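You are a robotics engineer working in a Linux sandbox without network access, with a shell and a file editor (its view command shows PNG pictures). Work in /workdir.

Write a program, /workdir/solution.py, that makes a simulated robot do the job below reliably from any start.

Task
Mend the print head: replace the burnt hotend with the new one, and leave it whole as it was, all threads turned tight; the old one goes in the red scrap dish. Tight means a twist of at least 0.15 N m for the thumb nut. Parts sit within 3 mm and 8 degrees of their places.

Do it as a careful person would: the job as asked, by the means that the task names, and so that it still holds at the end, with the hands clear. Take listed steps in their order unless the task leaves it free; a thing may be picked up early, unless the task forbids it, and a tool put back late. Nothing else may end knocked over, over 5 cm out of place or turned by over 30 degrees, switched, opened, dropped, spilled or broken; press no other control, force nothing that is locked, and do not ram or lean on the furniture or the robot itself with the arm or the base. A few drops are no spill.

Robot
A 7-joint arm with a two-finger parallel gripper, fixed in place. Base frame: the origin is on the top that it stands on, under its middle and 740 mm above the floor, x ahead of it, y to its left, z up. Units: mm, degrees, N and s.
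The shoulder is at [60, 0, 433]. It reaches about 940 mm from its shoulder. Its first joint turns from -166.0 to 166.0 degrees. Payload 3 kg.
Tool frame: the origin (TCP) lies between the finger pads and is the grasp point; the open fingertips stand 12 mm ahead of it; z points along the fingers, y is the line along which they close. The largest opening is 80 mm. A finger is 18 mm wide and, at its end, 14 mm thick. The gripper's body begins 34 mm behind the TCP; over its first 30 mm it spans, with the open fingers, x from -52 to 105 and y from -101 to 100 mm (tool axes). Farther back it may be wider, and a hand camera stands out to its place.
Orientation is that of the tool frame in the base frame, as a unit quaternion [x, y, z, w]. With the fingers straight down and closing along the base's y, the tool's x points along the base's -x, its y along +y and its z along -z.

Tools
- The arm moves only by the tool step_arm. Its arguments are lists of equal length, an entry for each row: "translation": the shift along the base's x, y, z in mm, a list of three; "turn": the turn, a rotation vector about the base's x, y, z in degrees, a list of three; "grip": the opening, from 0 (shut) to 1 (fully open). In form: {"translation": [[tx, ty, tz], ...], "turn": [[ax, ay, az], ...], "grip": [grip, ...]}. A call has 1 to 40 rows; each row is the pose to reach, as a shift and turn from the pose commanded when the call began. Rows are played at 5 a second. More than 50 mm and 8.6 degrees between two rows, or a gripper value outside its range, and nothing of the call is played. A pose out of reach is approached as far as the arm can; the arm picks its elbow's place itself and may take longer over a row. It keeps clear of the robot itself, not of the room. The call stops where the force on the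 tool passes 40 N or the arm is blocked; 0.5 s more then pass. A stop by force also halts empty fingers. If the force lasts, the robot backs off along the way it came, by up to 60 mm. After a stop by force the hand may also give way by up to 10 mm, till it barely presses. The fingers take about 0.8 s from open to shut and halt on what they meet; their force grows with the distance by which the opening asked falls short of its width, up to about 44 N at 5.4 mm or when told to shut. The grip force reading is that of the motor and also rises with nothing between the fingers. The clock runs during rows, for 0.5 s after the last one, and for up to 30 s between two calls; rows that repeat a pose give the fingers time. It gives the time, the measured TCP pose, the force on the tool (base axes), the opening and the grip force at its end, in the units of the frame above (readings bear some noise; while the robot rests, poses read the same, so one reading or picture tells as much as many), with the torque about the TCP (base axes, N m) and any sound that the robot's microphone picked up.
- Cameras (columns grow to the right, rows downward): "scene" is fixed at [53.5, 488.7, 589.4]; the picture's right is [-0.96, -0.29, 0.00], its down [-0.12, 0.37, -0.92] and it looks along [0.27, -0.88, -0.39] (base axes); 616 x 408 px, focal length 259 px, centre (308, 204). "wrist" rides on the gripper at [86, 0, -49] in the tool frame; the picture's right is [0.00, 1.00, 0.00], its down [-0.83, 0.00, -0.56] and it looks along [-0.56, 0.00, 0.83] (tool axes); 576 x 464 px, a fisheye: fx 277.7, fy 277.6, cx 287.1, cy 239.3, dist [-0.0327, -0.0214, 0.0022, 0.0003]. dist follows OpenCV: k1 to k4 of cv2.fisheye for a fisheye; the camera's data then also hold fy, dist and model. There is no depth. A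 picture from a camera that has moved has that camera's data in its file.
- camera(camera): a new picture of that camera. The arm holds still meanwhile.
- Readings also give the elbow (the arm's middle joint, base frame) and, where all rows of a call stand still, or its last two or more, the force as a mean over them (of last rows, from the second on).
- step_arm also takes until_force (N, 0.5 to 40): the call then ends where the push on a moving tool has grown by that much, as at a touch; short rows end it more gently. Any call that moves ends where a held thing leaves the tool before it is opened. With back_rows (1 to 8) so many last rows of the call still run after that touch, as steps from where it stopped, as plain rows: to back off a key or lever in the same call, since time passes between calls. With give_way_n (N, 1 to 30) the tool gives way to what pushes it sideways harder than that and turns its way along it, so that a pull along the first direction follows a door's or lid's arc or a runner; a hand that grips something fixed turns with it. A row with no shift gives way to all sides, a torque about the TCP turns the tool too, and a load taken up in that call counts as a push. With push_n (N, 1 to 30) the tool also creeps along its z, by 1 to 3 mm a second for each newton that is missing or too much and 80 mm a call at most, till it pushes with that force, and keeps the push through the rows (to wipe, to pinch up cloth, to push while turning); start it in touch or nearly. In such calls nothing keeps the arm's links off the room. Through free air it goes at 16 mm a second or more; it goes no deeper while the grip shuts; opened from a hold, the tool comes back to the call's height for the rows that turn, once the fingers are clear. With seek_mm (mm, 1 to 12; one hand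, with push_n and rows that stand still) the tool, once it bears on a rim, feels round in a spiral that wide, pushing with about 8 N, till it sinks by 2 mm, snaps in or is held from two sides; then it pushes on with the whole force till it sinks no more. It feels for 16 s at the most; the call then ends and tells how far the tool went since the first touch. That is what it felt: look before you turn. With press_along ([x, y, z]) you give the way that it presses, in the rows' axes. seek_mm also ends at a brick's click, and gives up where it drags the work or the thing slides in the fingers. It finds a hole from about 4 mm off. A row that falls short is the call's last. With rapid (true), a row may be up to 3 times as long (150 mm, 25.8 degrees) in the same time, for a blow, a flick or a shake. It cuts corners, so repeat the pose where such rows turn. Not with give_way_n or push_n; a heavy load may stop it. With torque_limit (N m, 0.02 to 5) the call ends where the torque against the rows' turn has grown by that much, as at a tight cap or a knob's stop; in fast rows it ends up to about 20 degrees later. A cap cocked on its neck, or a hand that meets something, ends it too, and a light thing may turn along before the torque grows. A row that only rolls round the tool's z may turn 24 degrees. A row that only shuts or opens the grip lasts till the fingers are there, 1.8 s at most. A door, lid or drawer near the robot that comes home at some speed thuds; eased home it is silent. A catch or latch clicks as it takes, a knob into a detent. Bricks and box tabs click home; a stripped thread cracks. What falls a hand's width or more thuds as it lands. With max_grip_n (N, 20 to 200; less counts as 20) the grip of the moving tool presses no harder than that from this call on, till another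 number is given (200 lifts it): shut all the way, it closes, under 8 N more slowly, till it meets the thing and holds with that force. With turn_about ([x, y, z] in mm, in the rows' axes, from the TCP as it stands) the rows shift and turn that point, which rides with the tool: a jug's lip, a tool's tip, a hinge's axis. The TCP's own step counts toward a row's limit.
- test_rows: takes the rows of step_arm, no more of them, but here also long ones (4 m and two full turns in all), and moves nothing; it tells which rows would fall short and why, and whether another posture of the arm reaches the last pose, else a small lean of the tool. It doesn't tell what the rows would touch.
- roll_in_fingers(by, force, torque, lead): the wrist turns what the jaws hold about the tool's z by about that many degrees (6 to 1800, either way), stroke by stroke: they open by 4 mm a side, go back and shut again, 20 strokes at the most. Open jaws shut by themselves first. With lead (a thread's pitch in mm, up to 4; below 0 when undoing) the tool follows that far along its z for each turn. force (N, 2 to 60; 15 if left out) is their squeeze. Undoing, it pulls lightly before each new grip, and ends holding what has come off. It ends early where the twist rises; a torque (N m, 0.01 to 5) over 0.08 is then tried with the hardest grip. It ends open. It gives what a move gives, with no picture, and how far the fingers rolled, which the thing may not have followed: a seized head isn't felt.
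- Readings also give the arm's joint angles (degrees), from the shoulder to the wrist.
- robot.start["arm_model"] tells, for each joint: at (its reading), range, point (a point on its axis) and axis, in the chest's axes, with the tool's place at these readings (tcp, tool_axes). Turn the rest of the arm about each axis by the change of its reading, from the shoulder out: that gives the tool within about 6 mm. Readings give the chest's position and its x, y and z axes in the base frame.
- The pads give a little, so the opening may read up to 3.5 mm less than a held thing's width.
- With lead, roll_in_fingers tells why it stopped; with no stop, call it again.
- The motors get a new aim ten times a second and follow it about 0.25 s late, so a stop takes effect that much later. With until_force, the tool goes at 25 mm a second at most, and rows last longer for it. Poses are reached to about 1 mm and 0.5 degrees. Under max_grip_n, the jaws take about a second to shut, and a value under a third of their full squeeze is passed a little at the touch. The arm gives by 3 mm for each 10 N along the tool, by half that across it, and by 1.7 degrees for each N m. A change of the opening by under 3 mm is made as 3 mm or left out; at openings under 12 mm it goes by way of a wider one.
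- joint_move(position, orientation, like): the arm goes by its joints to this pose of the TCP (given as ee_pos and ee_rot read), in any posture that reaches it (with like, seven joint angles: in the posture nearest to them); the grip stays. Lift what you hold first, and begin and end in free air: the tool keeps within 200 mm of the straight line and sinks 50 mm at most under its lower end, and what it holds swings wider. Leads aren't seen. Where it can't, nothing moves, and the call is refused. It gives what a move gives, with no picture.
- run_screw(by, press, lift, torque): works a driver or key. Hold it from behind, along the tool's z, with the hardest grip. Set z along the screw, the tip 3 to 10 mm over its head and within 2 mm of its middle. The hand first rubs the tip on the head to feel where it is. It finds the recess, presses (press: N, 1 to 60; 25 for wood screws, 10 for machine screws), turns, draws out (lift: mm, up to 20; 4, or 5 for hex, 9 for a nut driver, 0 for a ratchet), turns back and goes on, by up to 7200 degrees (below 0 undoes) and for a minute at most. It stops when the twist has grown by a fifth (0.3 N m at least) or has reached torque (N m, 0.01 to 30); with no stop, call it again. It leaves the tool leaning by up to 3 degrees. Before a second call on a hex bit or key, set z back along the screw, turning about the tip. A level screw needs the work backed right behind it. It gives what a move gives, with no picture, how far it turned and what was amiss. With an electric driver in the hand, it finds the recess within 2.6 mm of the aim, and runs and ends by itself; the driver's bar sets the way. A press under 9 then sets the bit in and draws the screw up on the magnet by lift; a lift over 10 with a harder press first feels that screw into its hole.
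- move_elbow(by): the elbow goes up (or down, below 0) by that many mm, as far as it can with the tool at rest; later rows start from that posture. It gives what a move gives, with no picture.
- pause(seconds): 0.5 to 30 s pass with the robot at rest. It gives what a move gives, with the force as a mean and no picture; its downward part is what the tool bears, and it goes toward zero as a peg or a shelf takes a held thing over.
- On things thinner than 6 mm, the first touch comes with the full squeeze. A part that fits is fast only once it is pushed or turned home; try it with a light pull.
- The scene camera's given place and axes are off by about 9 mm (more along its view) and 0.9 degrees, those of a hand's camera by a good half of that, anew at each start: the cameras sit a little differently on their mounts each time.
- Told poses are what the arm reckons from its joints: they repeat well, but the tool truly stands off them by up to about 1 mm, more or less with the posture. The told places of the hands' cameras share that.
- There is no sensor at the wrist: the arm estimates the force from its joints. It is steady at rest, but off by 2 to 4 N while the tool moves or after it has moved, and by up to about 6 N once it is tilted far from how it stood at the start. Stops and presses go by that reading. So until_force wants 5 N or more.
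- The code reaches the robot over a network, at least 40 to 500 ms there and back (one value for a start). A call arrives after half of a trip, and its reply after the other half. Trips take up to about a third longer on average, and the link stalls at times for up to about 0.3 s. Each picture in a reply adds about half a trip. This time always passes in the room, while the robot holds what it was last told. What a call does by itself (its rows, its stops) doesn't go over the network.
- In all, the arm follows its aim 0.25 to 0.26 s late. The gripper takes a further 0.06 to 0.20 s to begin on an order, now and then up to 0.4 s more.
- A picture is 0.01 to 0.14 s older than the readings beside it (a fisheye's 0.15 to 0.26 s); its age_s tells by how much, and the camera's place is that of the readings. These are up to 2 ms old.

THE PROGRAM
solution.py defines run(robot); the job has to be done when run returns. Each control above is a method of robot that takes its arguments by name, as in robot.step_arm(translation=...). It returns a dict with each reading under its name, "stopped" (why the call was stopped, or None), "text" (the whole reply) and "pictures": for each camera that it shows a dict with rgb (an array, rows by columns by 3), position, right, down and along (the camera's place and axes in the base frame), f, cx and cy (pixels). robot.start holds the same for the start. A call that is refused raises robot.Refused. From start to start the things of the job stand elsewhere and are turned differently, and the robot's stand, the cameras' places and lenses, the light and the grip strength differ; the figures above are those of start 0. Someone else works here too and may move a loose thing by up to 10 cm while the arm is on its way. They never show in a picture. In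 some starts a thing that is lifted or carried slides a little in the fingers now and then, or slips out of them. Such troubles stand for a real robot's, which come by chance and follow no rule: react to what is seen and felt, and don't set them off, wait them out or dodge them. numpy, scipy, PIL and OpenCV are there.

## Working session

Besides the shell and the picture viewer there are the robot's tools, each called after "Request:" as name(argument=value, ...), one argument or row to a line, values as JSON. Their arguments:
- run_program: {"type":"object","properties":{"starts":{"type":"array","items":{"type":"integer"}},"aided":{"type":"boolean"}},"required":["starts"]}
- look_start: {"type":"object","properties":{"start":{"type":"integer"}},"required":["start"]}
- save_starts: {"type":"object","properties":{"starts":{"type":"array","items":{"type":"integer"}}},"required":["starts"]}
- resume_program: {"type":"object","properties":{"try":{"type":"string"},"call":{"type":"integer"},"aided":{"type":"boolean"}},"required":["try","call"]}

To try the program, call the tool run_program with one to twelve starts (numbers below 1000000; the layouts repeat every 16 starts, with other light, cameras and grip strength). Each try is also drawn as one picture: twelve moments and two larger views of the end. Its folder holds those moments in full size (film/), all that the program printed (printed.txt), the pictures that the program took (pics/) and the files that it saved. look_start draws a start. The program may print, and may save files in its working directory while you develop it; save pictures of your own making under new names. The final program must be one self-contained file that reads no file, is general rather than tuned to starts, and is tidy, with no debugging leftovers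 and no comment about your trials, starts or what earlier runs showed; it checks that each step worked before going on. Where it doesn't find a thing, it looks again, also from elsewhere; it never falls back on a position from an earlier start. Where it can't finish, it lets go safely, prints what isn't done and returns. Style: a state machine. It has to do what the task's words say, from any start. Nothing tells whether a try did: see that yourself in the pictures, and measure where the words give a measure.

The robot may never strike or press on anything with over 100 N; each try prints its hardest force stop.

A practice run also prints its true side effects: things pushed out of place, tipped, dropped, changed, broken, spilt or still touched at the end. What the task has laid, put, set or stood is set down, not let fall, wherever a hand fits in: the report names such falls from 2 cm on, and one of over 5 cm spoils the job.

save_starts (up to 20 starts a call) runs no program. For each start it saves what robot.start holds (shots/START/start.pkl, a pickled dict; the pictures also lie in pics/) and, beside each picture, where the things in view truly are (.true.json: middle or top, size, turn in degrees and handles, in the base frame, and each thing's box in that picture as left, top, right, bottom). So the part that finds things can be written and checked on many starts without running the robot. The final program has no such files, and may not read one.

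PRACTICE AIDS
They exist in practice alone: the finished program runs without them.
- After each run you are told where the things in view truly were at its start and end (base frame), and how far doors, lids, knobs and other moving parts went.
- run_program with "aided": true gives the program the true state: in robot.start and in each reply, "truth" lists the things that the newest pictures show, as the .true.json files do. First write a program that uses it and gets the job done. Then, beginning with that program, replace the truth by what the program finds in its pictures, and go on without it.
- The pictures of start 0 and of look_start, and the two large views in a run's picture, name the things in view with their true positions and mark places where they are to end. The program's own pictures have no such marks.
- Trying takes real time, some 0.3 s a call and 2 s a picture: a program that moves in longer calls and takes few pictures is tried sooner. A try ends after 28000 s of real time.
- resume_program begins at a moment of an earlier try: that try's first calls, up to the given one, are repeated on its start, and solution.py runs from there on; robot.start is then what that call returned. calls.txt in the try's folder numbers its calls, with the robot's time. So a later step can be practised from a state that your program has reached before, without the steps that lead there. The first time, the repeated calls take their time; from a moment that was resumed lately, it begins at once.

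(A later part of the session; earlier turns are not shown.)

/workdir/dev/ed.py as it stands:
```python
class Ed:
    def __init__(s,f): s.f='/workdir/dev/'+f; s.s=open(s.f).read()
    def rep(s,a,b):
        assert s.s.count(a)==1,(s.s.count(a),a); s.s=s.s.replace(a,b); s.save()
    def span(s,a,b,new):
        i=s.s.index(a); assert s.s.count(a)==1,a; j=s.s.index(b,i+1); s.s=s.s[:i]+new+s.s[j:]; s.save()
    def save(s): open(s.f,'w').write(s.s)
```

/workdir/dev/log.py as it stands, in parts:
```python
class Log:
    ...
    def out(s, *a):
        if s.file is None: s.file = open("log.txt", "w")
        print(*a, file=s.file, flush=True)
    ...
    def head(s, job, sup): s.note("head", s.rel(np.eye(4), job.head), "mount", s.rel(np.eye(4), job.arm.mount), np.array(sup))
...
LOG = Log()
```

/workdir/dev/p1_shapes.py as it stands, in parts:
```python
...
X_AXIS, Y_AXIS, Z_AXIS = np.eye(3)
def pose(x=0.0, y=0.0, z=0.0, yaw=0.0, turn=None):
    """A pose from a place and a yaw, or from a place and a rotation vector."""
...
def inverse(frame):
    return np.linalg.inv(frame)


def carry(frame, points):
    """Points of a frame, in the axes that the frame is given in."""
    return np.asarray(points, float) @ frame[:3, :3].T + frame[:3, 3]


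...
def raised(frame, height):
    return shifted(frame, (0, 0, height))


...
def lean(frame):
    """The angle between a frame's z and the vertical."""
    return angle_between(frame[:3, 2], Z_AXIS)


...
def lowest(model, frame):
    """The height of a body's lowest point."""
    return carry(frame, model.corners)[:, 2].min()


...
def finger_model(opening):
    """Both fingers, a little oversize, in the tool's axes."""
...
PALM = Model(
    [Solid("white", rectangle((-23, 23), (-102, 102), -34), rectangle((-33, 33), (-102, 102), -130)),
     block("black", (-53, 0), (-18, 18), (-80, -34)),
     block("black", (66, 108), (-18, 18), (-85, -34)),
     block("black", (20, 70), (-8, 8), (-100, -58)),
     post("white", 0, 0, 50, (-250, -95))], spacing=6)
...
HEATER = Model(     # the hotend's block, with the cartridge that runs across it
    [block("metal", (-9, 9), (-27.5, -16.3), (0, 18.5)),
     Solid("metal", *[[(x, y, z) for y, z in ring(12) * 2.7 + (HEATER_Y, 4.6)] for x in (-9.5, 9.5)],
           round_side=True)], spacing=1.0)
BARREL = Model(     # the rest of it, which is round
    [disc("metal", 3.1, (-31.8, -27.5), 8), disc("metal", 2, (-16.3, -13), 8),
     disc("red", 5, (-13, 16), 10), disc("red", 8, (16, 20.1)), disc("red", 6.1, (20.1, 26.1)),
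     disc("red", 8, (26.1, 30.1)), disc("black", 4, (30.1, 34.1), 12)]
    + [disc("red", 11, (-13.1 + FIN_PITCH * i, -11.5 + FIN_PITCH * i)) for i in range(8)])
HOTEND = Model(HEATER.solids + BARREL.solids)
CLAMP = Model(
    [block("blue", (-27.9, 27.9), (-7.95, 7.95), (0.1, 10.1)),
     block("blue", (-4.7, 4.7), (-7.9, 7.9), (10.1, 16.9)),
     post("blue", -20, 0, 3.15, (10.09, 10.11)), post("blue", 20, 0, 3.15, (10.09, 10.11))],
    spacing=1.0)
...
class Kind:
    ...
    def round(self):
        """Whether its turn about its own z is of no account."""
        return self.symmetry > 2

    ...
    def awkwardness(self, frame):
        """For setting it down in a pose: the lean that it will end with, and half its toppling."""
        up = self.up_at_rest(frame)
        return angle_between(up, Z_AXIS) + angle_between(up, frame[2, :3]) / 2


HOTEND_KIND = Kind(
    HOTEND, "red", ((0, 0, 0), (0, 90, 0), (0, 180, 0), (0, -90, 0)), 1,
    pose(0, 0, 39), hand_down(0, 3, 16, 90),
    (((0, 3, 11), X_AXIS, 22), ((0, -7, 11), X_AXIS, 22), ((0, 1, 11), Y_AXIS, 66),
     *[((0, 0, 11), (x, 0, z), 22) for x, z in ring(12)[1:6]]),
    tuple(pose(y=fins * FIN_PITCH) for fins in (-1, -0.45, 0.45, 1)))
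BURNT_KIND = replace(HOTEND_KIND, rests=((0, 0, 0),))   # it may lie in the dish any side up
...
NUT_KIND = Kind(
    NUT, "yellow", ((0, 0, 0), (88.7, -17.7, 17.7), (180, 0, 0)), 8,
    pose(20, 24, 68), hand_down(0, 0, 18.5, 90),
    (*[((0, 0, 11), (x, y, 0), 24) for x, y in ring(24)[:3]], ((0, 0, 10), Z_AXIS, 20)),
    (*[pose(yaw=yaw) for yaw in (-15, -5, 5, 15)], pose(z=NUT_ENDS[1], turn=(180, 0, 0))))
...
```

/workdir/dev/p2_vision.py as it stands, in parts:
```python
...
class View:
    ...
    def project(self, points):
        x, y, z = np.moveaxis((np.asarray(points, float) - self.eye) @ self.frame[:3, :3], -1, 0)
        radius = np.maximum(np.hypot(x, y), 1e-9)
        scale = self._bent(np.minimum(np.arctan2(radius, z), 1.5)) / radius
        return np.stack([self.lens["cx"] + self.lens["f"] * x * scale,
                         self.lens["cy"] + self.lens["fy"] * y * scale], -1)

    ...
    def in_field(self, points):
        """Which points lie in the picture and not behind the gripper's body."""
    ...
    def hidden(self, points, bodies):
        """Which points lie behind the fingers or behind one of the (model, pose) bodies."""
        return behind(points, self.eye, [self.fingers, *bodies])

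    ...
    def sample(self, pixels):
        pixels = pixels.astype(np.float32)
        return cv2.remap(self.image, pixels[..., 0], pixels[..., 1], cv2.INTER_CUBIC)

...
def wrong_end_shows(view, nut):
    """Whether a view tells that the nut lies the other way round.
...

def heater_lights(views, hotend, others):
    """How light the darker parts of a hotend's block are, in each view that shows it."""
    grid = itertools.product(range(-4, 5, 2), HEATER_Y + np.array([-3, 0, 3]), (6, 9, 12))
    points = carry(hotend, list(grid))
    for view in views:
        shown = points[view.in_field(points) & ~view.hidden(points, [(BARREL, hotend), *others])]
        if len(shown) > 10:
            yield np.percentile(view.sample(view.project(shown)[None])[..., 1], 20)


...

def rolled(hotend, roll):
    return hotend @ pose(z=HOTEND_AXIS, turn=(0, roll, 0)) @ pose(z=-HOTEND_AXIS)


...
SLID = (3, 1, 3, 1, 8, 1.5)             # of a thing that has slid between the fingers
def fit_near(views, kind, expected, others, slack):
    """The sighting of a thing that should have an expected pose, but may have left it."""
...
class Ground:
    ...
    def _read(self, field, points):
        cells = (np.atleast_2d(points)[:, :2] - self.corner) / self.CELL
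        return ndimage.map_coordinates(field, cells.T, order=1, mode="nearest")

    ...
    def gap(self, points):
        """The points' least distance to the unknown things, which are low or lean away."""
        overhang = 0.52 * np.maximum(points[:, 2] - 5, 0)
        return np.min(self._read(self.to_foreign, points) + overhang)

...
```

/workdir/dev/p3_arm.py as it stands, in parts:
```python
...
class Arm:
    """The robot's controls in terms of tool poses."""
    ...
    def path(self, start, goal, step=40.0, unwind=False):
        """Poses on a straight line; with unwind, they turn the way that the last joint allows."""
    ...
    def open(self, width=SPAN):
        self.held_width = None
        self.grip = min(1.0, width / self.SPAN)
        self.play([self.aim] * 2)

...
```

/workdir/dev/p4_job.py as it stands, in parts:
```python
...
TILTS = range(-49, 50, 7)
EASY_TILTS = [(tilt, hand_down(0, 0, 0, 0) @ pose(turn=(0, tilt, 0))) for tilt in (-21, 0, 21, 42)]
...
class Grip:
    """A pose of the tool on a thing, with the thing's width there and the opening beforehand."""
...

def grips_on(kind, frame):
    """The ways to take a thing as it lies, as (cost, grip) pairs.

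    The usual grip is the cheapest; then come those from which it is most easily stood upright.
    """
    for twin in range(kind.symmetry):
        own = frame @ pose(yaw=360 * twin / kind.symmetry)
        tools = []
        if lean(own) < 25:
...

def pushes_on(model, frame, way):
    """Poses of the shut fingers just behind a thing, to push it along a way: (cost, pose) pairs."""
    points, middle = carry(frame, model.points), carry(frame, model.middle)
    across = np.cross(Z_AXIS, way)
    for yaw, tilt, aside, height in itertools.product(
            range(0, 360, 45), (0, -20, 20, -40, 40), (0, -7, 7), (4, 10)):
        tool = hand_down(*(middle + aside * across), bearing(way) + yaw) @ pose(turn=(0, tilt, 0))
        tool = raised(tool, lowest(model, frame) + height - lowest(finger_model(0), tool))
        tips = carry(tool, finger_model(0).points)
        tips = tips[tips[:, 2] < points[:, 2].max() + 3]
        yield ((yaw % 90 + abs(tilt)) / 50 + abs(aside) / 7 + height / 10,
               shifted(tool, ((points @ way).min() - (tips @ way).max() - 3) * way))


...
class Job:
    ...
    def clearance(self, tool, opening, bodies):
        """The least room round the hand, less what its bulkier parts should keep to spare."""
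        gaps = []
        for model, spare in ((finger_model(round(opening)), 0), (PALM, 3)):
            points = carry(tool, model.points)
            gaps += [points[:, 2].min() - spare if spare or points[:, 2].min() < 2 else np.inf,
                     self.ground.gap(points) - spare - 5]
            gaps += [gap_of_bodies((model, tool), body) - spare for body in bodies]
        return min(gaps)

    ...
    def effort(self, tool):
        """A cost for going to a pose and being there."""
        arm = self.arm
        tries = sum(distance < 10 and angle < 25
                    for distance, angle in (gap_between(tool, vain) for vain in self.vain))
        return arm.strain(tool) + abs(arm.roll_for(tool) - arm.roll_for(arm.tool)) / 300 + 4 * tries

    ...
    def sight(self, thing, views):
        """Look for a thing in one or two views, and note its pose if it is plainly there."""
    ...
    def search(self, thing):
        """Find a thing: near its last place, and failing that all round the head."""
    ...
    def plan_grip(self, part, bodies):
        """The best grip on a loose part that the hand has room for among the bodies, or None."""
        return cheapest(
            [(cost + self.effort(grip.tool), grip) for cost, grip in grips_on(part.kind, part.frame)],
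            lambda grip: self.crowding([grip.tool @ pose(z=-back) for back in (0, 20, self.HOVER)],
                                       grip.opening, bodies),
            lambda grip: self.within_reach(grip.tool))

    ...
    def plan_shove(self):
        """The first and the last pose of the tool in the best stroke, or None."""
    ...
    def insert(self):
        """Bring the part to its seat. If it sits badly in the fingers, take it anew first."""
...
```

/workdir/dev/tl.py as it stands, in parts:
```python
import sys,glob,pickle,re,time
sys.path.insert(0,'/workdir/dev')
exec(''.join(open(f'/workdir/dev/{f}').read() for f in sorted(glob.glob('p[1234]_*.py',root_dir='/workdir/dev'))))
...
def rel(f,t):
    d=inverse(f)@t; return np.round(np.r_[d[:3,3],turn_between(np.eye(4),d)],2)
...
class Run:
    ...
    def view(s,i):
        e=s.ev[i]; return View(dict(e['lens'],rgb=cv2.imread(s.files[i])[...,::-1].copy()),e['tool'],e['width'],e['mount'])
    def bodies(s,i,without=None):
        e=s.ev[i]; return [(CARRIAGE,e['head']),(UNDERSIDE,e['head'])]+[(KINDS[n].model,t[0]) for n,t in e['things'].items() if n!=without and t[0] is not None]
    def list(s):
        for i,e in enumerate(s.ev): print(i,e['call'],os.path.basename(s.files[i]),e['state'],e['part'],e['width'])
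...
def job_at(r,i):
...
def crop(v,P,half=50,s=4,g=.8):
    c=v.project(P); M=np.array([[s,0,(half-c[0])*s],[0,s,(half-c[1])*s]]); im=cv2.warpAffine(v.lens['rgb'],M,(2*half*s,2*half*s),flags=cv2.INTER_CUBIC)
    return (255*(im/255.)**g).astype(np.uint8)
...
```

```bash
cd /workdir/dev; cat > /tmp/e.py <<'E'
import sys; sys.path.insert(0,'/workdir/dev')
from ed import Ed
e=Ed('p2_vision.py')
e.span('def heater_lights(','def rolled(','''def heater_doubt(view, kind, hotend, others):
    """How far the nearest face of the block tells against a kind of hotend in a pose.

    The burnt block is black. A block's sides bear the cartridge; its top and bottom are plain.
    """
    faces = [hotend @ pose(*HEATER.middle, turn=(0, roll, 0)) @ pose(z=9.3) for roll in (0, 90, 180, 270)]
    eyes = np.array([carry(inverse(face), view.eye) for face in faces])
    nearest = np.argmax(eyes[:, 2])
    grid = np.array(list(itertools.product(np.arange(-7.5, 8), np.arange(-3.5, 4), [1])))
    points = carry(faces[nearest], grid * (1, 1, 0))
    shown = view.in_field(points) & ~view.hidden(points, [(BARREL, hotend), *others])
    if eyes[nearest, 2] < 0.4 * np.linalg.norm(eyes[nearest]) or shown.mean() < 0.7:
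        return 0.0
    light = view.sample(view.project(points[shown])[None])[0, :, 1]
    black = np.median(light) < 40
    if black or kind is BURNT_KIND:
        return 0.6 * (black != (kind is BURNT_KIND))
    even = grid[shown] @ np.linalg.lstsq(grid[shown], light, rcond=None)[0]
    mottle = np.std(light - even) / (light.mean() + 10)
    return np.interp(mottle, *(((0.02, 0.05), (0.15, 0)) if nearest % 2 else ((0.05, 0.11), (0, 0.3))))


def doubt(views, kind, frame, others):
    """How far the shading speaks against a thing in a pose."""
    if kind.model is HOTEND:
        return np.mean([heater_doubt(view, kind, frame, others) for view in views])
    return 0.3 * (kind is NUT_KIND and any(wrong_end_shows(view, frame) for view in views))


''')
E
python /tmp/e.py; cat > t6.py <<'E'
exec(open('/workdir/dev/tl.py').read())
def roll(f): return round(np.degrees(np.arctan2(-f[2,0],f[2,2])))
for name,idx in (('030_start6',(37,38,49,56,57,60,61,62,66,67,71)),('028_start15',(18,23,27,28)),('030_start13',(38,39,40))):
  r=Run(name)
  for i in idx:
    j=job_at(r,i); v=r.view(i); t=time.time(); e=r.ev[i]
    if j.hold is not None: s=fit_near([v],HOTEND_KIND,v.tool@j.hold,j.bodies(j.new),SLID); print(name,i,'held',rel(v.tool@inverse(HOTEND_KIND.grip),s.frame).round(1),round(s.support,2),round(s.agreement,2),round(time.time()-t,1))
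    else:
        got=[]; LOG.sighting=lambda t,l,a,g: got.append(g or l)
        ok=j.sight(j.new,[v]); s=got[0]; print(name,i,ok,carry(inverse(j.head)@s.frame,HOTEND.middle).round(1),'roll',roll(s.frame),round(s.support,2),round(s.agreement,2),round(time.time()-t,1))
E
python t6.py; cat > /tmp/a.py <<'E'
exec(open('/workdir/dev/tl.py').read())
# leaflet filter: how deep behind the unknown things do the drawings lie
for name in ('030_start6','028_start4','030_start13','030_start10'):
    r=Run(name); j=job_at(r,8); h=j.head
    print(name,[ (p,round(j.ground.gap(np.linspace(carry(h,(0,-150,250)),carry(h,p),30)))) for p in ((4,271,0),(50,261,0),(-114,421,0),(-222,279,0),(-39,368,0),(150,300,0),(0,130,0),(-150,150,0),(150,150,0))])
    im=np.zeros(j.ground.votes.shape+(3,),np.uint8); im[j.ground.votes>0]=(110,90,60); im[j.ground.votes<0]=(255,0,0); im[j.ground.to_foreign<-20]+=np.uint8((0,120,120))
    M=cv2.getRotationMatrix2D((110,110),-45,1); im=cv2.warpAffine(im,M,(220,220)); R=globals().setdefault('ims',[]); R.append(cv2.resize(im,None,fx=2,fy=2,interpolation=0))
save('a',grid(ims,4))
E
python /tmp/a.py
```

```text
030_start6 37 True [ 100.2 -159.8   10.8] roll 0 0.64 0.75 3.4
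030_start6 38 held [ 0.9  0.3 -0.4 -0.  -4.3  0. ] 0.63 0.67 1.9
030_start6 49 True [-174.9  -49.5   11. ] roll 90 0.53 0.86 3.7
030_start6 56 True [-109.5 -217.8   10.6] roll -94 0.58 0.72 4.7
030_start6 57 True [-109.8 -217.6   10.4] roll -176 0.54 0.81 4.9
030_start6 60 True [ -59.  -242.4   10.9] roll -90 0.58 0.68 3.8
030_start6 61 True [ -59.5 -242.6   10.6] roll -78 0.66 0.57 5.0
030_start6 62 held [ 10.8  -1.1   8.2  -0.2 -77.8   0.2] 0.6 0.65 3.2
030_start6 66 True [ -50.5 -241.    10.9] roll -82 0.51 0.68 4.9
030_start6 67 True [ -50.7 -241.7   10.2] roll -84 0.47 0.63 4.7
030_start6 71 held [-0.2  0.4 -0.7 -0.1  0.2 -0.1] 0.6 0.68 1.3
028_start15 18 True [-237.    84.9   10.7] roll 0 0.74 0.89 3.3
028_start15 23 True [-101.2   15.2   10.4] roll 82 0.69 0.8 4.5
028_start15 27 True [ -40.3 -200.    10.9] roll 86 0.7 0.81 3.7
028_start15 28 held [-11.1  -0.2  10.1   0.3  80.2   0.4] 0.67 0.61 2.0
030_start13 38 True [-199.8 -158.5   10.9] roll 0 0.79 0.87 3.3
030_start13 39 True [-200.9 -158.5   11.1] roll 0 0.77 0.78 3.2
030_start13 40 held [-0.1  0.4  0.2 -0.   0.2  0.3] 0.72 0.65 1.2
030_start6 [((4, 271, 0), -121), ((50, 261, 0), -107), ((-114, 421, 0), -53), ((-222, 279, 0), 23), ((-39, 368, 0), -100), ((150, 300, 0), -60), ((0, 130, 0), 18), ((-150, 150, 0), -2), ((150, 150, 0), 10)]
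028_start4 [((4, 271, 0), -103), ((50, 261, 0), -90), ((-114, 421, 0), -98), ((-222, 279, 0), -44), ((-39, 368, 0), -110), ((150, 300, 0), -8), ((0, 130, 0), 36), ((-150, 150, 0), 30), ((150, 150, 0), 44)]
030_start13 [((4, 271, 0), -96), ((50, 261, 0), -91), ((-114, 421, 0), -94), ((-222, 279, 0), 19), ((-39, 368, 0), -122), ((150, 300, 0), -76), ((0, 130, 0), 43), ((-150, 150, 0), 37), ((150, 150, 0), 12)]
030_start10 [((4, 271, 0), -135), ((50, 261, 0), -123), ((-114, 421, 0), -122), ((-222, 279, 0), -69), ((-39, 368, 0), -131), ((150, 300, 0), -45), ((0, 130, 0), 4), ((-150, 150, 0), -23), ((150, 150, 0), -5)]
```

View /workdir/view/a.png

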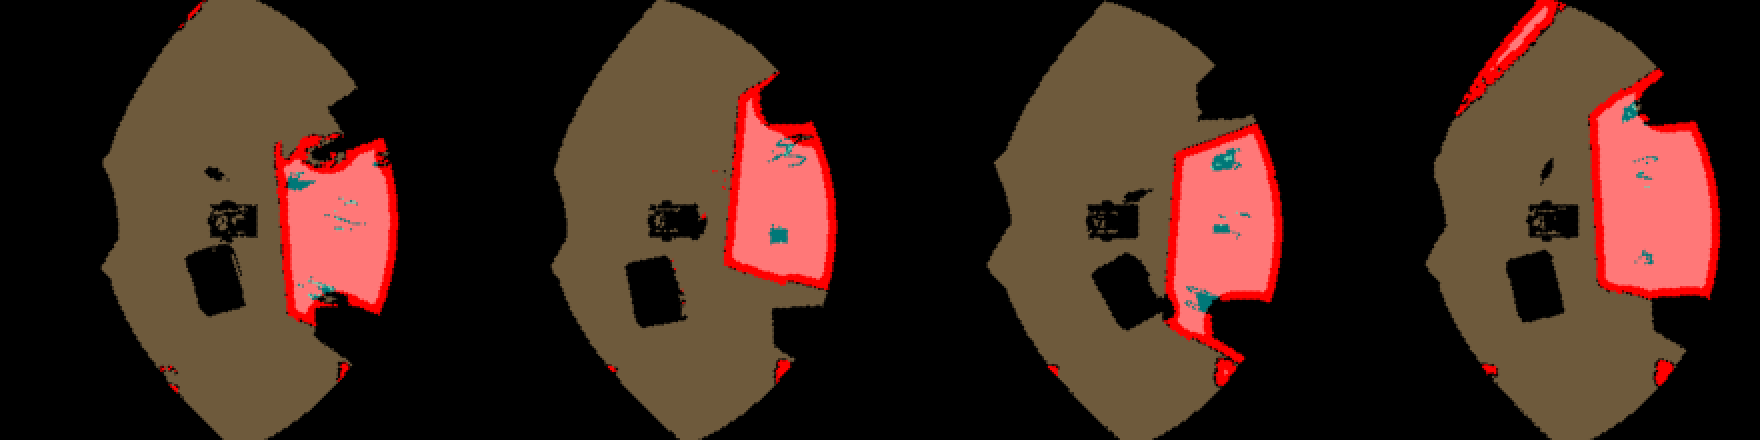

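```bash
cd /workdir/dev; grep -n "make_room\|no room to get" ../runs/030_start4/log.txt ../runs/030_start6/log.txt | head; cat > /tmp/a.py <<'E'
exec(open('/workdir/dev/tl.py').read())
ims=[]
for name,call,part in (('030_start6',448,'clamp'),('030_start4',None,'new hotend')):
    r=Run(name)
    if call is None:
        call=int(re.search(r'make_room new hotend call (\d+)',open(r.d+'/log.txt').read()).group(1))
    i=max(k for k,e in enumerate(r.ev) if e['call']<=call); j=job_at(r,i+1); j.hold=None
    p=[t for t in j.stack if t.name==part][0]; j.part=p
    print(name,i,[(t.name,t.place.name,rel(j.head,t.frame).round()) for t in (j.old,j.dish,*j.stack)])
    t=time.time(); g=j.plan_grip(p,j.bodies(p)); print('grip',g and rel(j.head,g.tool),time.time()-t)
    if not g: t=time.time(); s=j.plan_shove(); print('shove',s and (rel(j.head,s[0]),(s[1]-s[0])[:3,3]@j.head[:3,:3]),time.time()-t)
    print('gap',j.ground.gap(carry(p.frame,p.kind.model.corners)))
    ims.append(r.view(i).lens['rgb'])
save('a',grid(ims,2))
E
python /tmp/a.py
```

```text
../runs/030_start4/log.txt:297:make_room new hotend call 148 t 481.6
../runs/030_start4/log.txt:299:TROUBLE <run_path>.Trouble: the fingers have no room to get at it
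../runs/030_start4/log.txt:334:make_room new hotend call 161 t 524.0
../runs/030_start4/log.txt:336:TROUBLE <run_path>.Trouble: the fingers have no room to get at it
../runs/030_start4/log.txt:373:make_room new hotend call 174 t 568.6
../runs/030_start4/log.txt:375:TROUBLE <run_path>.Trouble: the fingers have no room to get at it
../runs/030_start4/log.txt:412:make_room new hotend call 187 t 613.8
../runs/030_start4/log.txt:414:TROUBLE <run_path>.Trouble: the fingers have no room to get at it
../runs/030_start4/log.txt:449:make_room new hotend call 200 t 654.8
../runs/030_start4/log.txt:451:TROUBLE <run_path>.Trouble: the fingers have no room to get at it
030_start6 83 [('burnt hotend', 'DISH', array([135., -18.,   7.,   1.,  10., 165.])), ('scrap dish', 'TABLE', array([135., -19.,  -0.,   0.,   0.,  17.])), ('new hotend', 'SEAT', array([-0.,  1., 39.,  0.,  0.,  0.])), ('clamp', 'UNKNOWN', array([ 113., -244.,   -0.,    0.,    0.,  -48.])), ('thumb nut', 'TABLE', array([-138.,  295.,   12.,   61.,  -69.,  -41.])), ('fan duct', 'TABLE', array([   0., -159.,   -0.,   -0.,   -0.,  -16.]))]
grip [ 112.61 -244.34   16.79 -164.41   73.27    0.  ] 0.07937097549438477
gap 375.5863731859831
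030_start4 27 [('burnt hotend', 'DISH', array([ 163.,  -24.,    3.,   -2.,   -2., -105.])), ('scrap dish', 'TABLE', array([162., -23.,   0.,   0.,  -0.,  11.])), ('new hotend', 'UNKNOWN', array([-13., 165.,   9.,  68.,  60., -78.])), ('clamp', 'TABLE', array([ 110., -181.,   -0.,    0.,    0.,   86.])), ('thumb nut', 'TABLE', array([-102., -161.,   -0.,    0.,   -0.,    9.])), ('fan duct', 'TABLE', array([  -2., -160.,   -0.,    0.,    0.,  -18.]))]
grip None 0.1592254638671875
shove None 3.909712314605713
gap 2.773835264949087
```

View /workdir/view/a.png

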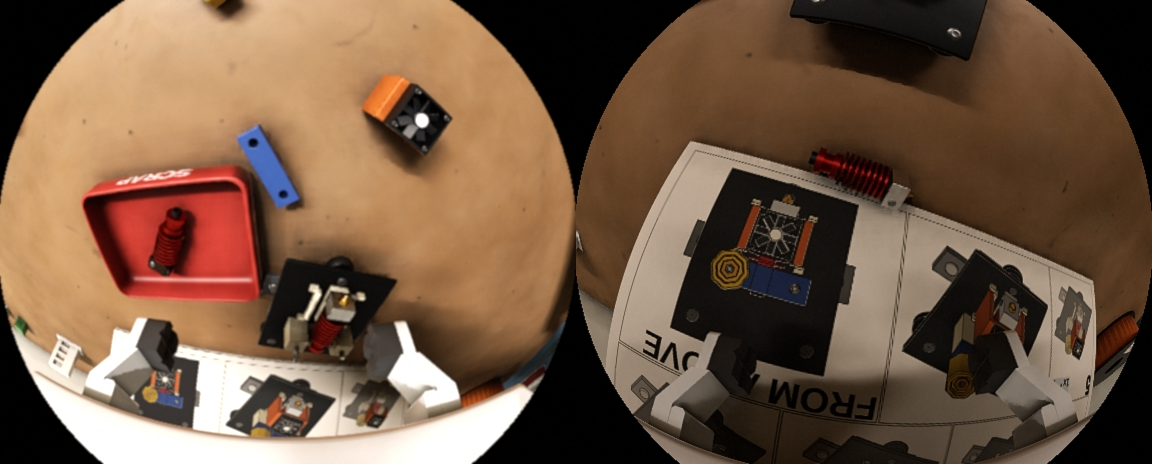

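```bash
cd /workdir/dev; cat > /tmp/e.py <<'E'
import sys; sys.path.insert(0,'/workdir/dev')
from ed import Ed
e=Ed('p4_job.py')
e.span('def grips_on(kind, frame):','def pushes_on','''def pinches_at(point, across, width):
    """Poses of the tool that close level enough along a direction, near a point: (cost, pose) pairs."""
    if abs(across[2]) > 0.45:
        return
    ahead = (across[2] * across - Z_AXIS) / np.sqrt(1 - across[2] ** 2)
    for side, tilt, (x, z) in itertools.product((1, -1), TILTS, ((0, -2), (0, -6), (4, -3), (-4, -3))):
        tool = pose(*point)
        tool[:3, :3] = np.column_stack([np.cross(side * across, ahead), side * across, ahead])
        tool = tool @ pose(turn=(0, tilt, 0)) @ pose(x, 0, z)
        tool = raised(tool, max(0, 2.1 - lowest(finger_model(width + 16), tool)))
        aside, _, depth = carry(inverse(tool), point)
        if abs(aside) < 7 and depth < 9.5:
            yield depth / 20 + abs(aside) / 8 + abs(tilt) / 100, tool


def grips_on(kind, frame):
    """The ways to take a thing as it lies, as (cost, grip) pairs.

    The usual grip is the cheapest; then come those from which it is most easily stood upright.
    """
    for twin in range(kind.symmetry):
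        own = frame @ pose(yaw=360 * twin / kind.symmetry)
        tools = []
        if lean(own) < 25:
            tools.append((0.5 * (twin > 0 and kind.symmetry == 2), own @ kind.grip, kind.width))
        for rank, (point, direction, width) in enumerate(kind.pinches):
            for cost, tool in pinches_at(carry(own, point), own[:3, :3] @ direction, width):
                hold = inverse(tool) @ own
                outcome = min(kind.awkwardness(hand @ hold) + abs(tilt) / 2 for tilt, hand in EASY_TILTS)
                tools.append((3 + cost + rank / 10 + outcome / 15, tool, width))
        for cost, tool, width in tools:
            yield cost, Grip(tool, width, min(width + 16, Arm.SPAN))
            yield cost + 0.6, Grip(tool, width, width + 8)


''')
e.rep('self.ground.gap(points) - spare - 5]','self.ground.gap(points) - 3 * spare]')
e.rep('(0, -20, 20, -40, 40), (0, -7, 7), (4, 10)):','(0, -20, 20, -40, 40), (0, -7, 7, -14, 14), (4, 10)):')
E
python /tmp/e.py; python /tmp/a.py; grep -n "def insert" -A14 p4_job.py
```

```text
030_start6 83 [('burnt hotend', 'DISH', array([135., -18.,   7.,   1.,  10., 165.])), ('scrap dish', 'TABLE', array([135., -19.,  -0.,   0.,   0.,  17.])), ('new hotend', 'SEAT', array([-0.,  1., 39.,  0.,  0.,  0.])), ('clamp', 'UNKNOWN', array([ 113., -244.,   -0.,    0.,    0.,  -48.])), ('thumb nut', 'TABLE', array([-138.,  295.,   12.,   61.,  -69.,  -41.])), ('fan duct', 'TABLE', array([   0., -159.,   -0.,   -0.,   -0.,  -16.]))]
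grip [ 112.61 -244.34   16.79 -164.41   73.27    0.  ] 0.13945770263671875
gap 375.5863731859831
030_start4 27 [('burnt hotend', 'DISH', array([ 163.,  -24.,    3.,   -2.,   -2., -105.])), ('scrap dish', 'TABLE', array([162., -23.,   0.,   0.,  -0.,  11.])), ('new hotend', 'UNKNOWN', array([-13., 165.,   9.,  68.,  60., -78.])), ('clamp', 'TABLE', array([ 110., -181.,   -0.,    0.,    0.,   86.])), ('thumb nut', 'TABLE', array([-102., -161.,   -0.,    0.,   -0.,    9.])), ('fan duct', 'TABLE', array([  -2., -160.,   -0.,    0.,    0.,  -18.]))]
grip None 0.27404284477233887
shove None 6.442893028259277
gap 2.773835264949087
655:    def insert(self):
656-        """Bring the part to its seat. If it sits badly in the fingers, take it anew first."""
657-        arm, part, kind = self.arm, self.part, self.part.kind
658-        seat = self.head @ kind.seat if part.seat is None else part.seat
659-        usual = inverse(kind.grip)
660-        self.hold = kind.twin_nearest(self.hold, usual)
661-        if kind.misfit(self.hold, usual)[1] < 12:
662-            steady = self.hold_is_steady(self.look_from(raised(seat @ kind.grip, 40)))
663-            distance, angle = kind.misfit(self.hold, usual)
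664-            if steady and distance < 4 and angle < 6:
665-                return self.seat_part(seat @ inverse(self.hold))
666-        raise Trouble("it has to be taken anew")
667-
668-    def seat_part(self, goal):
669-        part = self.part
```

```bash
cd /workdir/dev; cat > /tmp/b.py <<'E'
exec(open('/workdir/dev/tl.py').read())
r=Run('030_start4'); j=job_at(r,28); j.hold=None; p=j.part=j.new; B=j.bodies(p); out=[]
for c,g in grips_on(p.kind,p.frame):
    if g.width<60 or g.opening<80: continue
    pts=carry(g.tool,finger_model(80).points); pp=carry(g.tool,PALM.points)
    out.append((round(min(j.ground.gap(pts),j.ground.gap(pp)-9),1),round(j.ground.gap(pts),1),round(j.ground.gap(pp),1),round(j.clearance(g.tool,80,B),1),round(j.effort(g.tool),1),rel(j.head,g.tool).round(),round(180-lean(g.tool))))
for o in sorted(out,key=lambda o:-o[0])[:14]: print(o)
print(rel(j.head,p.frame), carry(inverse(j.head)@p.frame,[(0,-32,11),(0,34,11)]))
for x in (-60,-40,-20,0,20,40): print(x,[round(j.ground._read(j.ground.to_foreign,carry(j.head,(x,y,0)))[0]) for y in range(150,200,5)])
E
python /tmp/b.py
```

```text
(np.float64(8.6), np.float64(8.6), np.float64(34.4), np.float64(-12.8), np.float64(inf), array([ -14.,  149.,   18., -105.,  -93.,  -48.]), 49)
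(np.float64(8.6), np.float64(8.6), np.float64(48.6), np.float64(-44.7), np.float64(0.1), array([-14., 149.,  18., -91., 103.,  42.]), 49)
(np.float64(8.2), np.float64(8.2), np.float64(34.0), np.float64(-12.6), np.float64(inf), array([ -14.,  149.,   18., -105.,  -93.,  -48.]), 49)
(np.float64(8.2), np.float64(8.2), np.float64(48.2), np.float64(-44.7), np.float64(0.1), array([-14., 149.,  18., -91., 103.,  42.]), 49)
(np.float64(8.0), np.float64(8.0), np.float64(19.1), np.float64(-7.3), np.float64(inf), array([ -14.,  149.,   18., -110.,  -97.,  -42.]), 42)
(np.float64(8.0), np.float64(8.0), np.float64(40.5), np.float64(-32.3), np.float64(0.1), array([-14., 149.,  18., -96., 108.,  37.]), 42)
(np.float64(7.4), np.float64(7.4), np.float64(32.0), np.float64(-19.4), np.float64(0.1), array([ -14.,  149.,   18., -100.,  113.,   32.]), 35)
(np.float64(7.0), np.float64(7.0), np.float64(18.1), np.float64(-6.5), np.float64(inf), array([ -14.,  150.,   18., -110.,  -97.,  -42.]), 42)
(np.float64(7.0), np.float64(7.0), np.float64(39.5), np.float64(-32.3), np.float64(0.1), array([-14., 150.,  18., -96., 108.,  37.]), 42)
(np.float64(6.8), np.float64(6.8), np.float64(23.2), np.float64(-15.6), np.float64(0.1), array([ -14.,  149.,   17., -104.,  117.,   26.]), 28)
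(np.float64(5.8), np.float64(5.8), np.float64(30.4), np.float64(-19.4), np.float64(0.1), array([ -14.,  150.,   18., -100.,  113.,   32.]), 35)
(np.float64(5.2), np.float64(5.2), np.float64(31.0), np.float64(-10.7), np.float64(inf), array([ -14.,  152.,   18., -105.,  -93.,  -48.]), 49)
(np.float64(5.2), np.float64(5.2), np.float64(45.2), np.float64(-44.7), np.float64(0.1), array([-14., 152.,  18., -91., 103.,  42.]), 49)
(np.float64(5.2), np.float64(6.4), np.float64(14.2), np.float64(-13.2), np.float64(0.1), array([ -14.,  149.,   17., -108.,  122.,   20.]), 21)
[-13.03 164.84   9.16  67.95  60.33 -78.17] [[-46.1  157.81  10.69]
 [ 19.44 149.99  10.68]]
-60 [23, 18, 13, 8, 3, -2, -7, -12, -17, -22]
-40 [20, 15, 10, 5, 0, -5, -10, -15, -20, -25]
-20 [20, 15, 10, 5, 0, -5, -10, -15, -20, -25]
0 [16, 11, 7, 2, -3, -8, -13, -17, -22, -27]
20 [16, 11, 6, 1, -4, -9, -14, -19, -24, -29]
40 [13, 8, 3, -2, -7, -11, -16, -21, -26, -31]
```

```bash
cd /workdir/dev; cat > /tmp/a.py <<'E'
exec(open('/workdir/dev/tl.py').read())
ims=[]
for name in ('030_start6','030_start10','028_start4'):
  r=Run(name); c=0
  for i,e in enumerate(r.ev[:-1]):
    if e['part']=='clamp' and e['state'] in('pick_up','insert','park'):
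        c+=1
        if c>(22 if name=='030_start6' else 9): break
        v=r.view(i); n=r.ev[i+1]
        f=v.tool@e['hold'] if e['hold'] is not None else n['things']['clamp'][0] if n['hold'] is None and n['things']['clamp'][1]!='UNKNOWN' else e['things']['clamp'][0]
        P=carry(f,CLAMP.middle); half=int(277*36/np.linalg.norm(P-v.eye))
        im=cv2.resize(crop(v,P,half=half,s=2,g=.7),(220,220),interpolation=cv2.INTER_AREA)
        cv2.putText(im,'%s %d %s l%d'%(name[-2:],i,e['state'][:4],lean(f)),(3,214),0,.5,(0,255,255),1); ims.append(im)
print(len(ims)); save('a',grid(ims[:40],8))
E
python /tmp/a.py
```

```text
34
```

View /workdir/view/a.png

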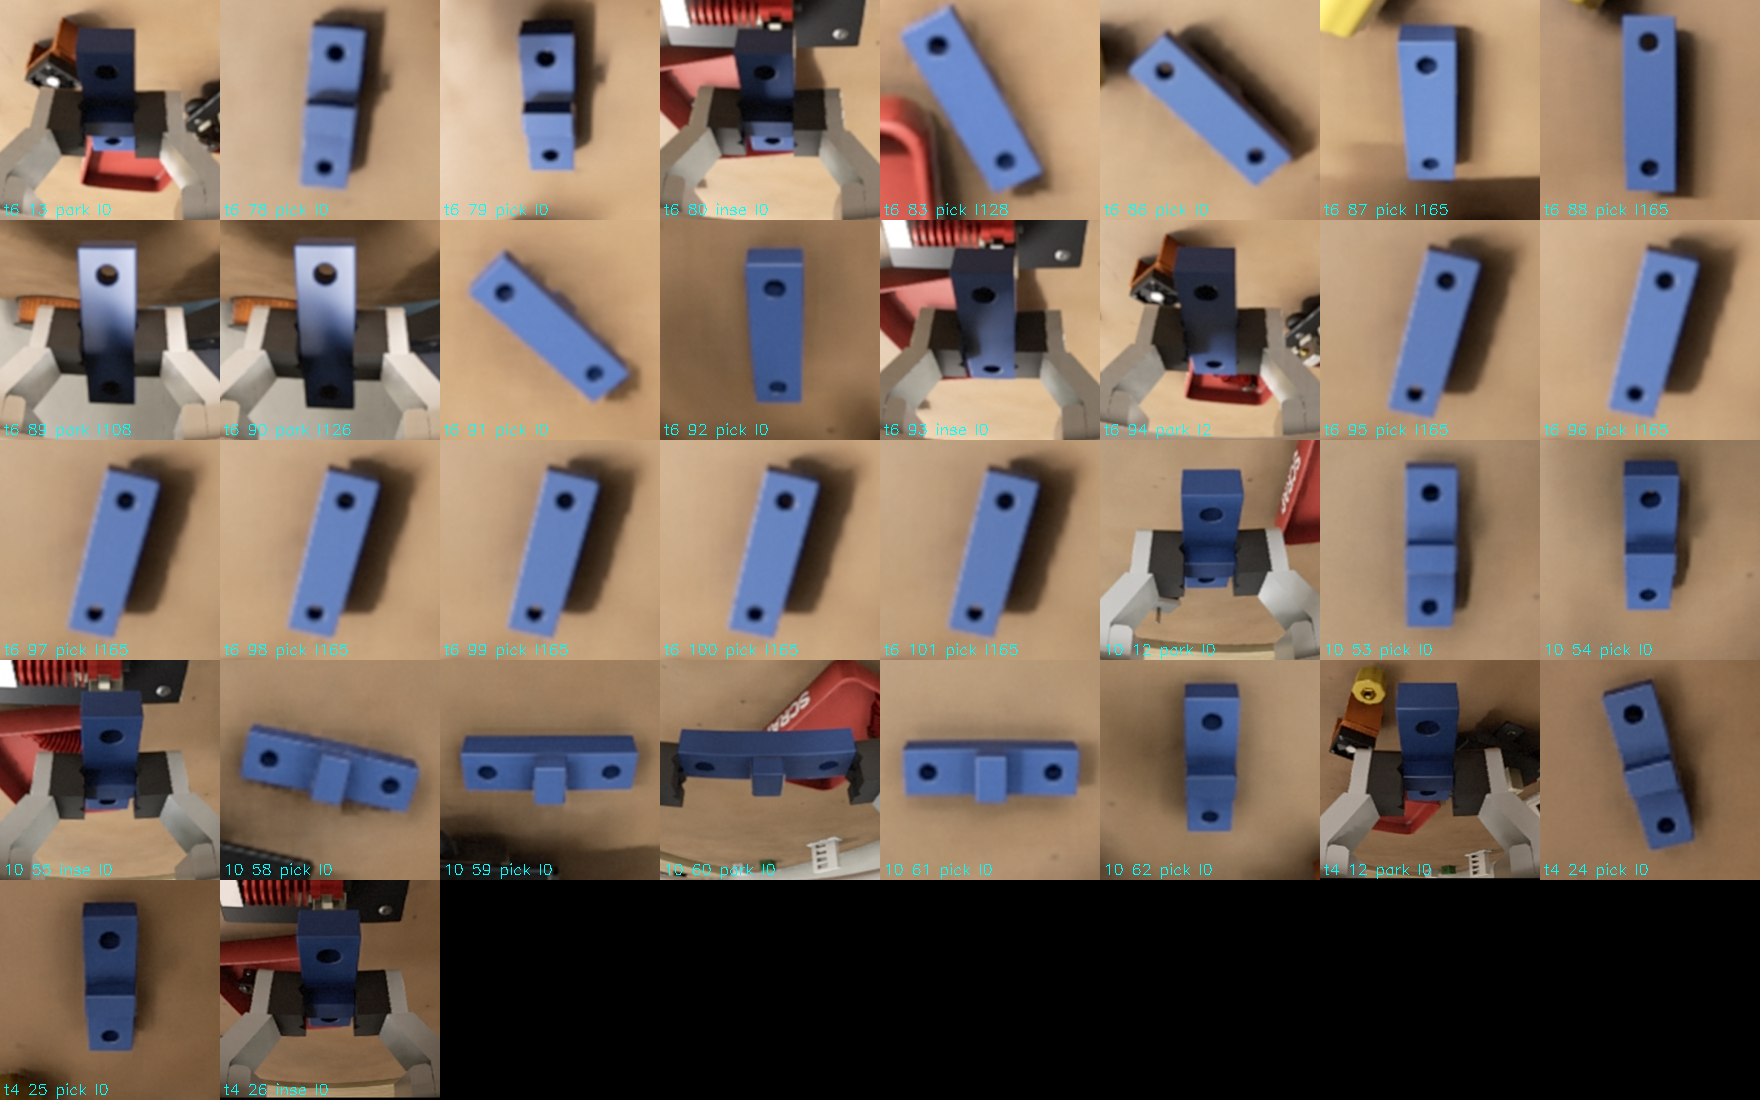

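```bash
cd /workdir/dev; cat > /tmp/a.py <<'E'
exec(open('/workdir/dev/tl.py').read())
def stat(v,f):
    eye=carry(inverse(f),v.eye)
    G=np.dstack(np.meshgrid(np.arange(-13,13.1),(-4,-2,0,2,4),[10.1*(eye[2]>5)]))
    p=np.log(v.sample(v.project(carry(f,G)))[...,2].mean(0)+10)
    return np.abs(p[2:-2]-(p[:-4]+p[4:])/2).max(), abs(eye[2]-5)/np.linalg.norm(eye)
up=[];dn=[]
for d in sorted(glob.glob('/workdir/runs/02[78]_*')+glob.glob('/workdir/runs/030_*')):
  name=os.path.basename(d)
  try: r=Run(name)
  except: continue
  for i,e in enumerate(r.ev[:-1]):
    if e['part']=='clamp' and e['state'] in('pick_up','insert','park','take_off','verify'):
        v=r.view(i); n=r.ev[i+1]
        f=v.tool@e['hold'] if e['hold'] is not None else n['things']['clamp'][0] if n['hold'] is None and n['things']['clamp'][1]!='UNKNOWN' else e['things']['clamp'][0]
        s=stat(v,f); (dn if name=='030_start6' and i>=83 else up).append((s[0],s[1],e['state'][:3],name[-2:],i))
for L in (up,dn): print(len(L),' '.join('%.3f/%.1f%s%s:%d'%x for x in sorted(L)[:32]))
E
python /tmp/a.py
```

```text
131 0.095/0.5tak10:11 0.115/0.5ins10:55 0.130/0.5takt9:10 0.131/0.5ins12:22 0.132/0.5tak11:10 0.137/0.5par10:12 0.141/0.5inst9:21 0.143/0.5ins13:25 0.146/0.5inst8:24 0.148/0.5ins10:63 0.156/0.6takt8:11 0.158/0.5tak13:10 0.164/0.5tak12:10 0.165/0.6part6:13 0.166/0.6ins11:22 0.166/0.5takt4:10 0.171/0.5part1:11 0.172/0.6takt5:10 0.172/0.5tak10:10 0.173/0.5tak15:12 0.173/0.5ins10:27 0.175/0.5ins10:23 0.178/0.5tak13:10 0.180/0.5ins10:23 0.187/0.6inst5:24 0.189/0.8ver16:36 0.189/0.5par10:11 0.192/0.7ver10:64 0.195/0.5tak10:11 0.195/0.5inst4:26 0.197/0.7vert9:22 0.198/0.6takt3:10
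17 0.002/0.8pict6:99 0.003/0.7pict6:83 0.003/0.8pict6:96 0.003/0.8pict6:100 0.003/0.9pict6:86 0.003/0.8pict6:97 0.003/0.8pict6:95 0.003/0.8pict6:98 0.003/1.0pict6:88 0.003/0.9pict6:91 0.003/0.8pict6:101 0.005/0.8pict6:92 0.021/0.6inst6:93 0.054/0.6part6:94 0.074/0.9pict6:87 0.110/0.9part6:90 0.145/1.0part6:89
```

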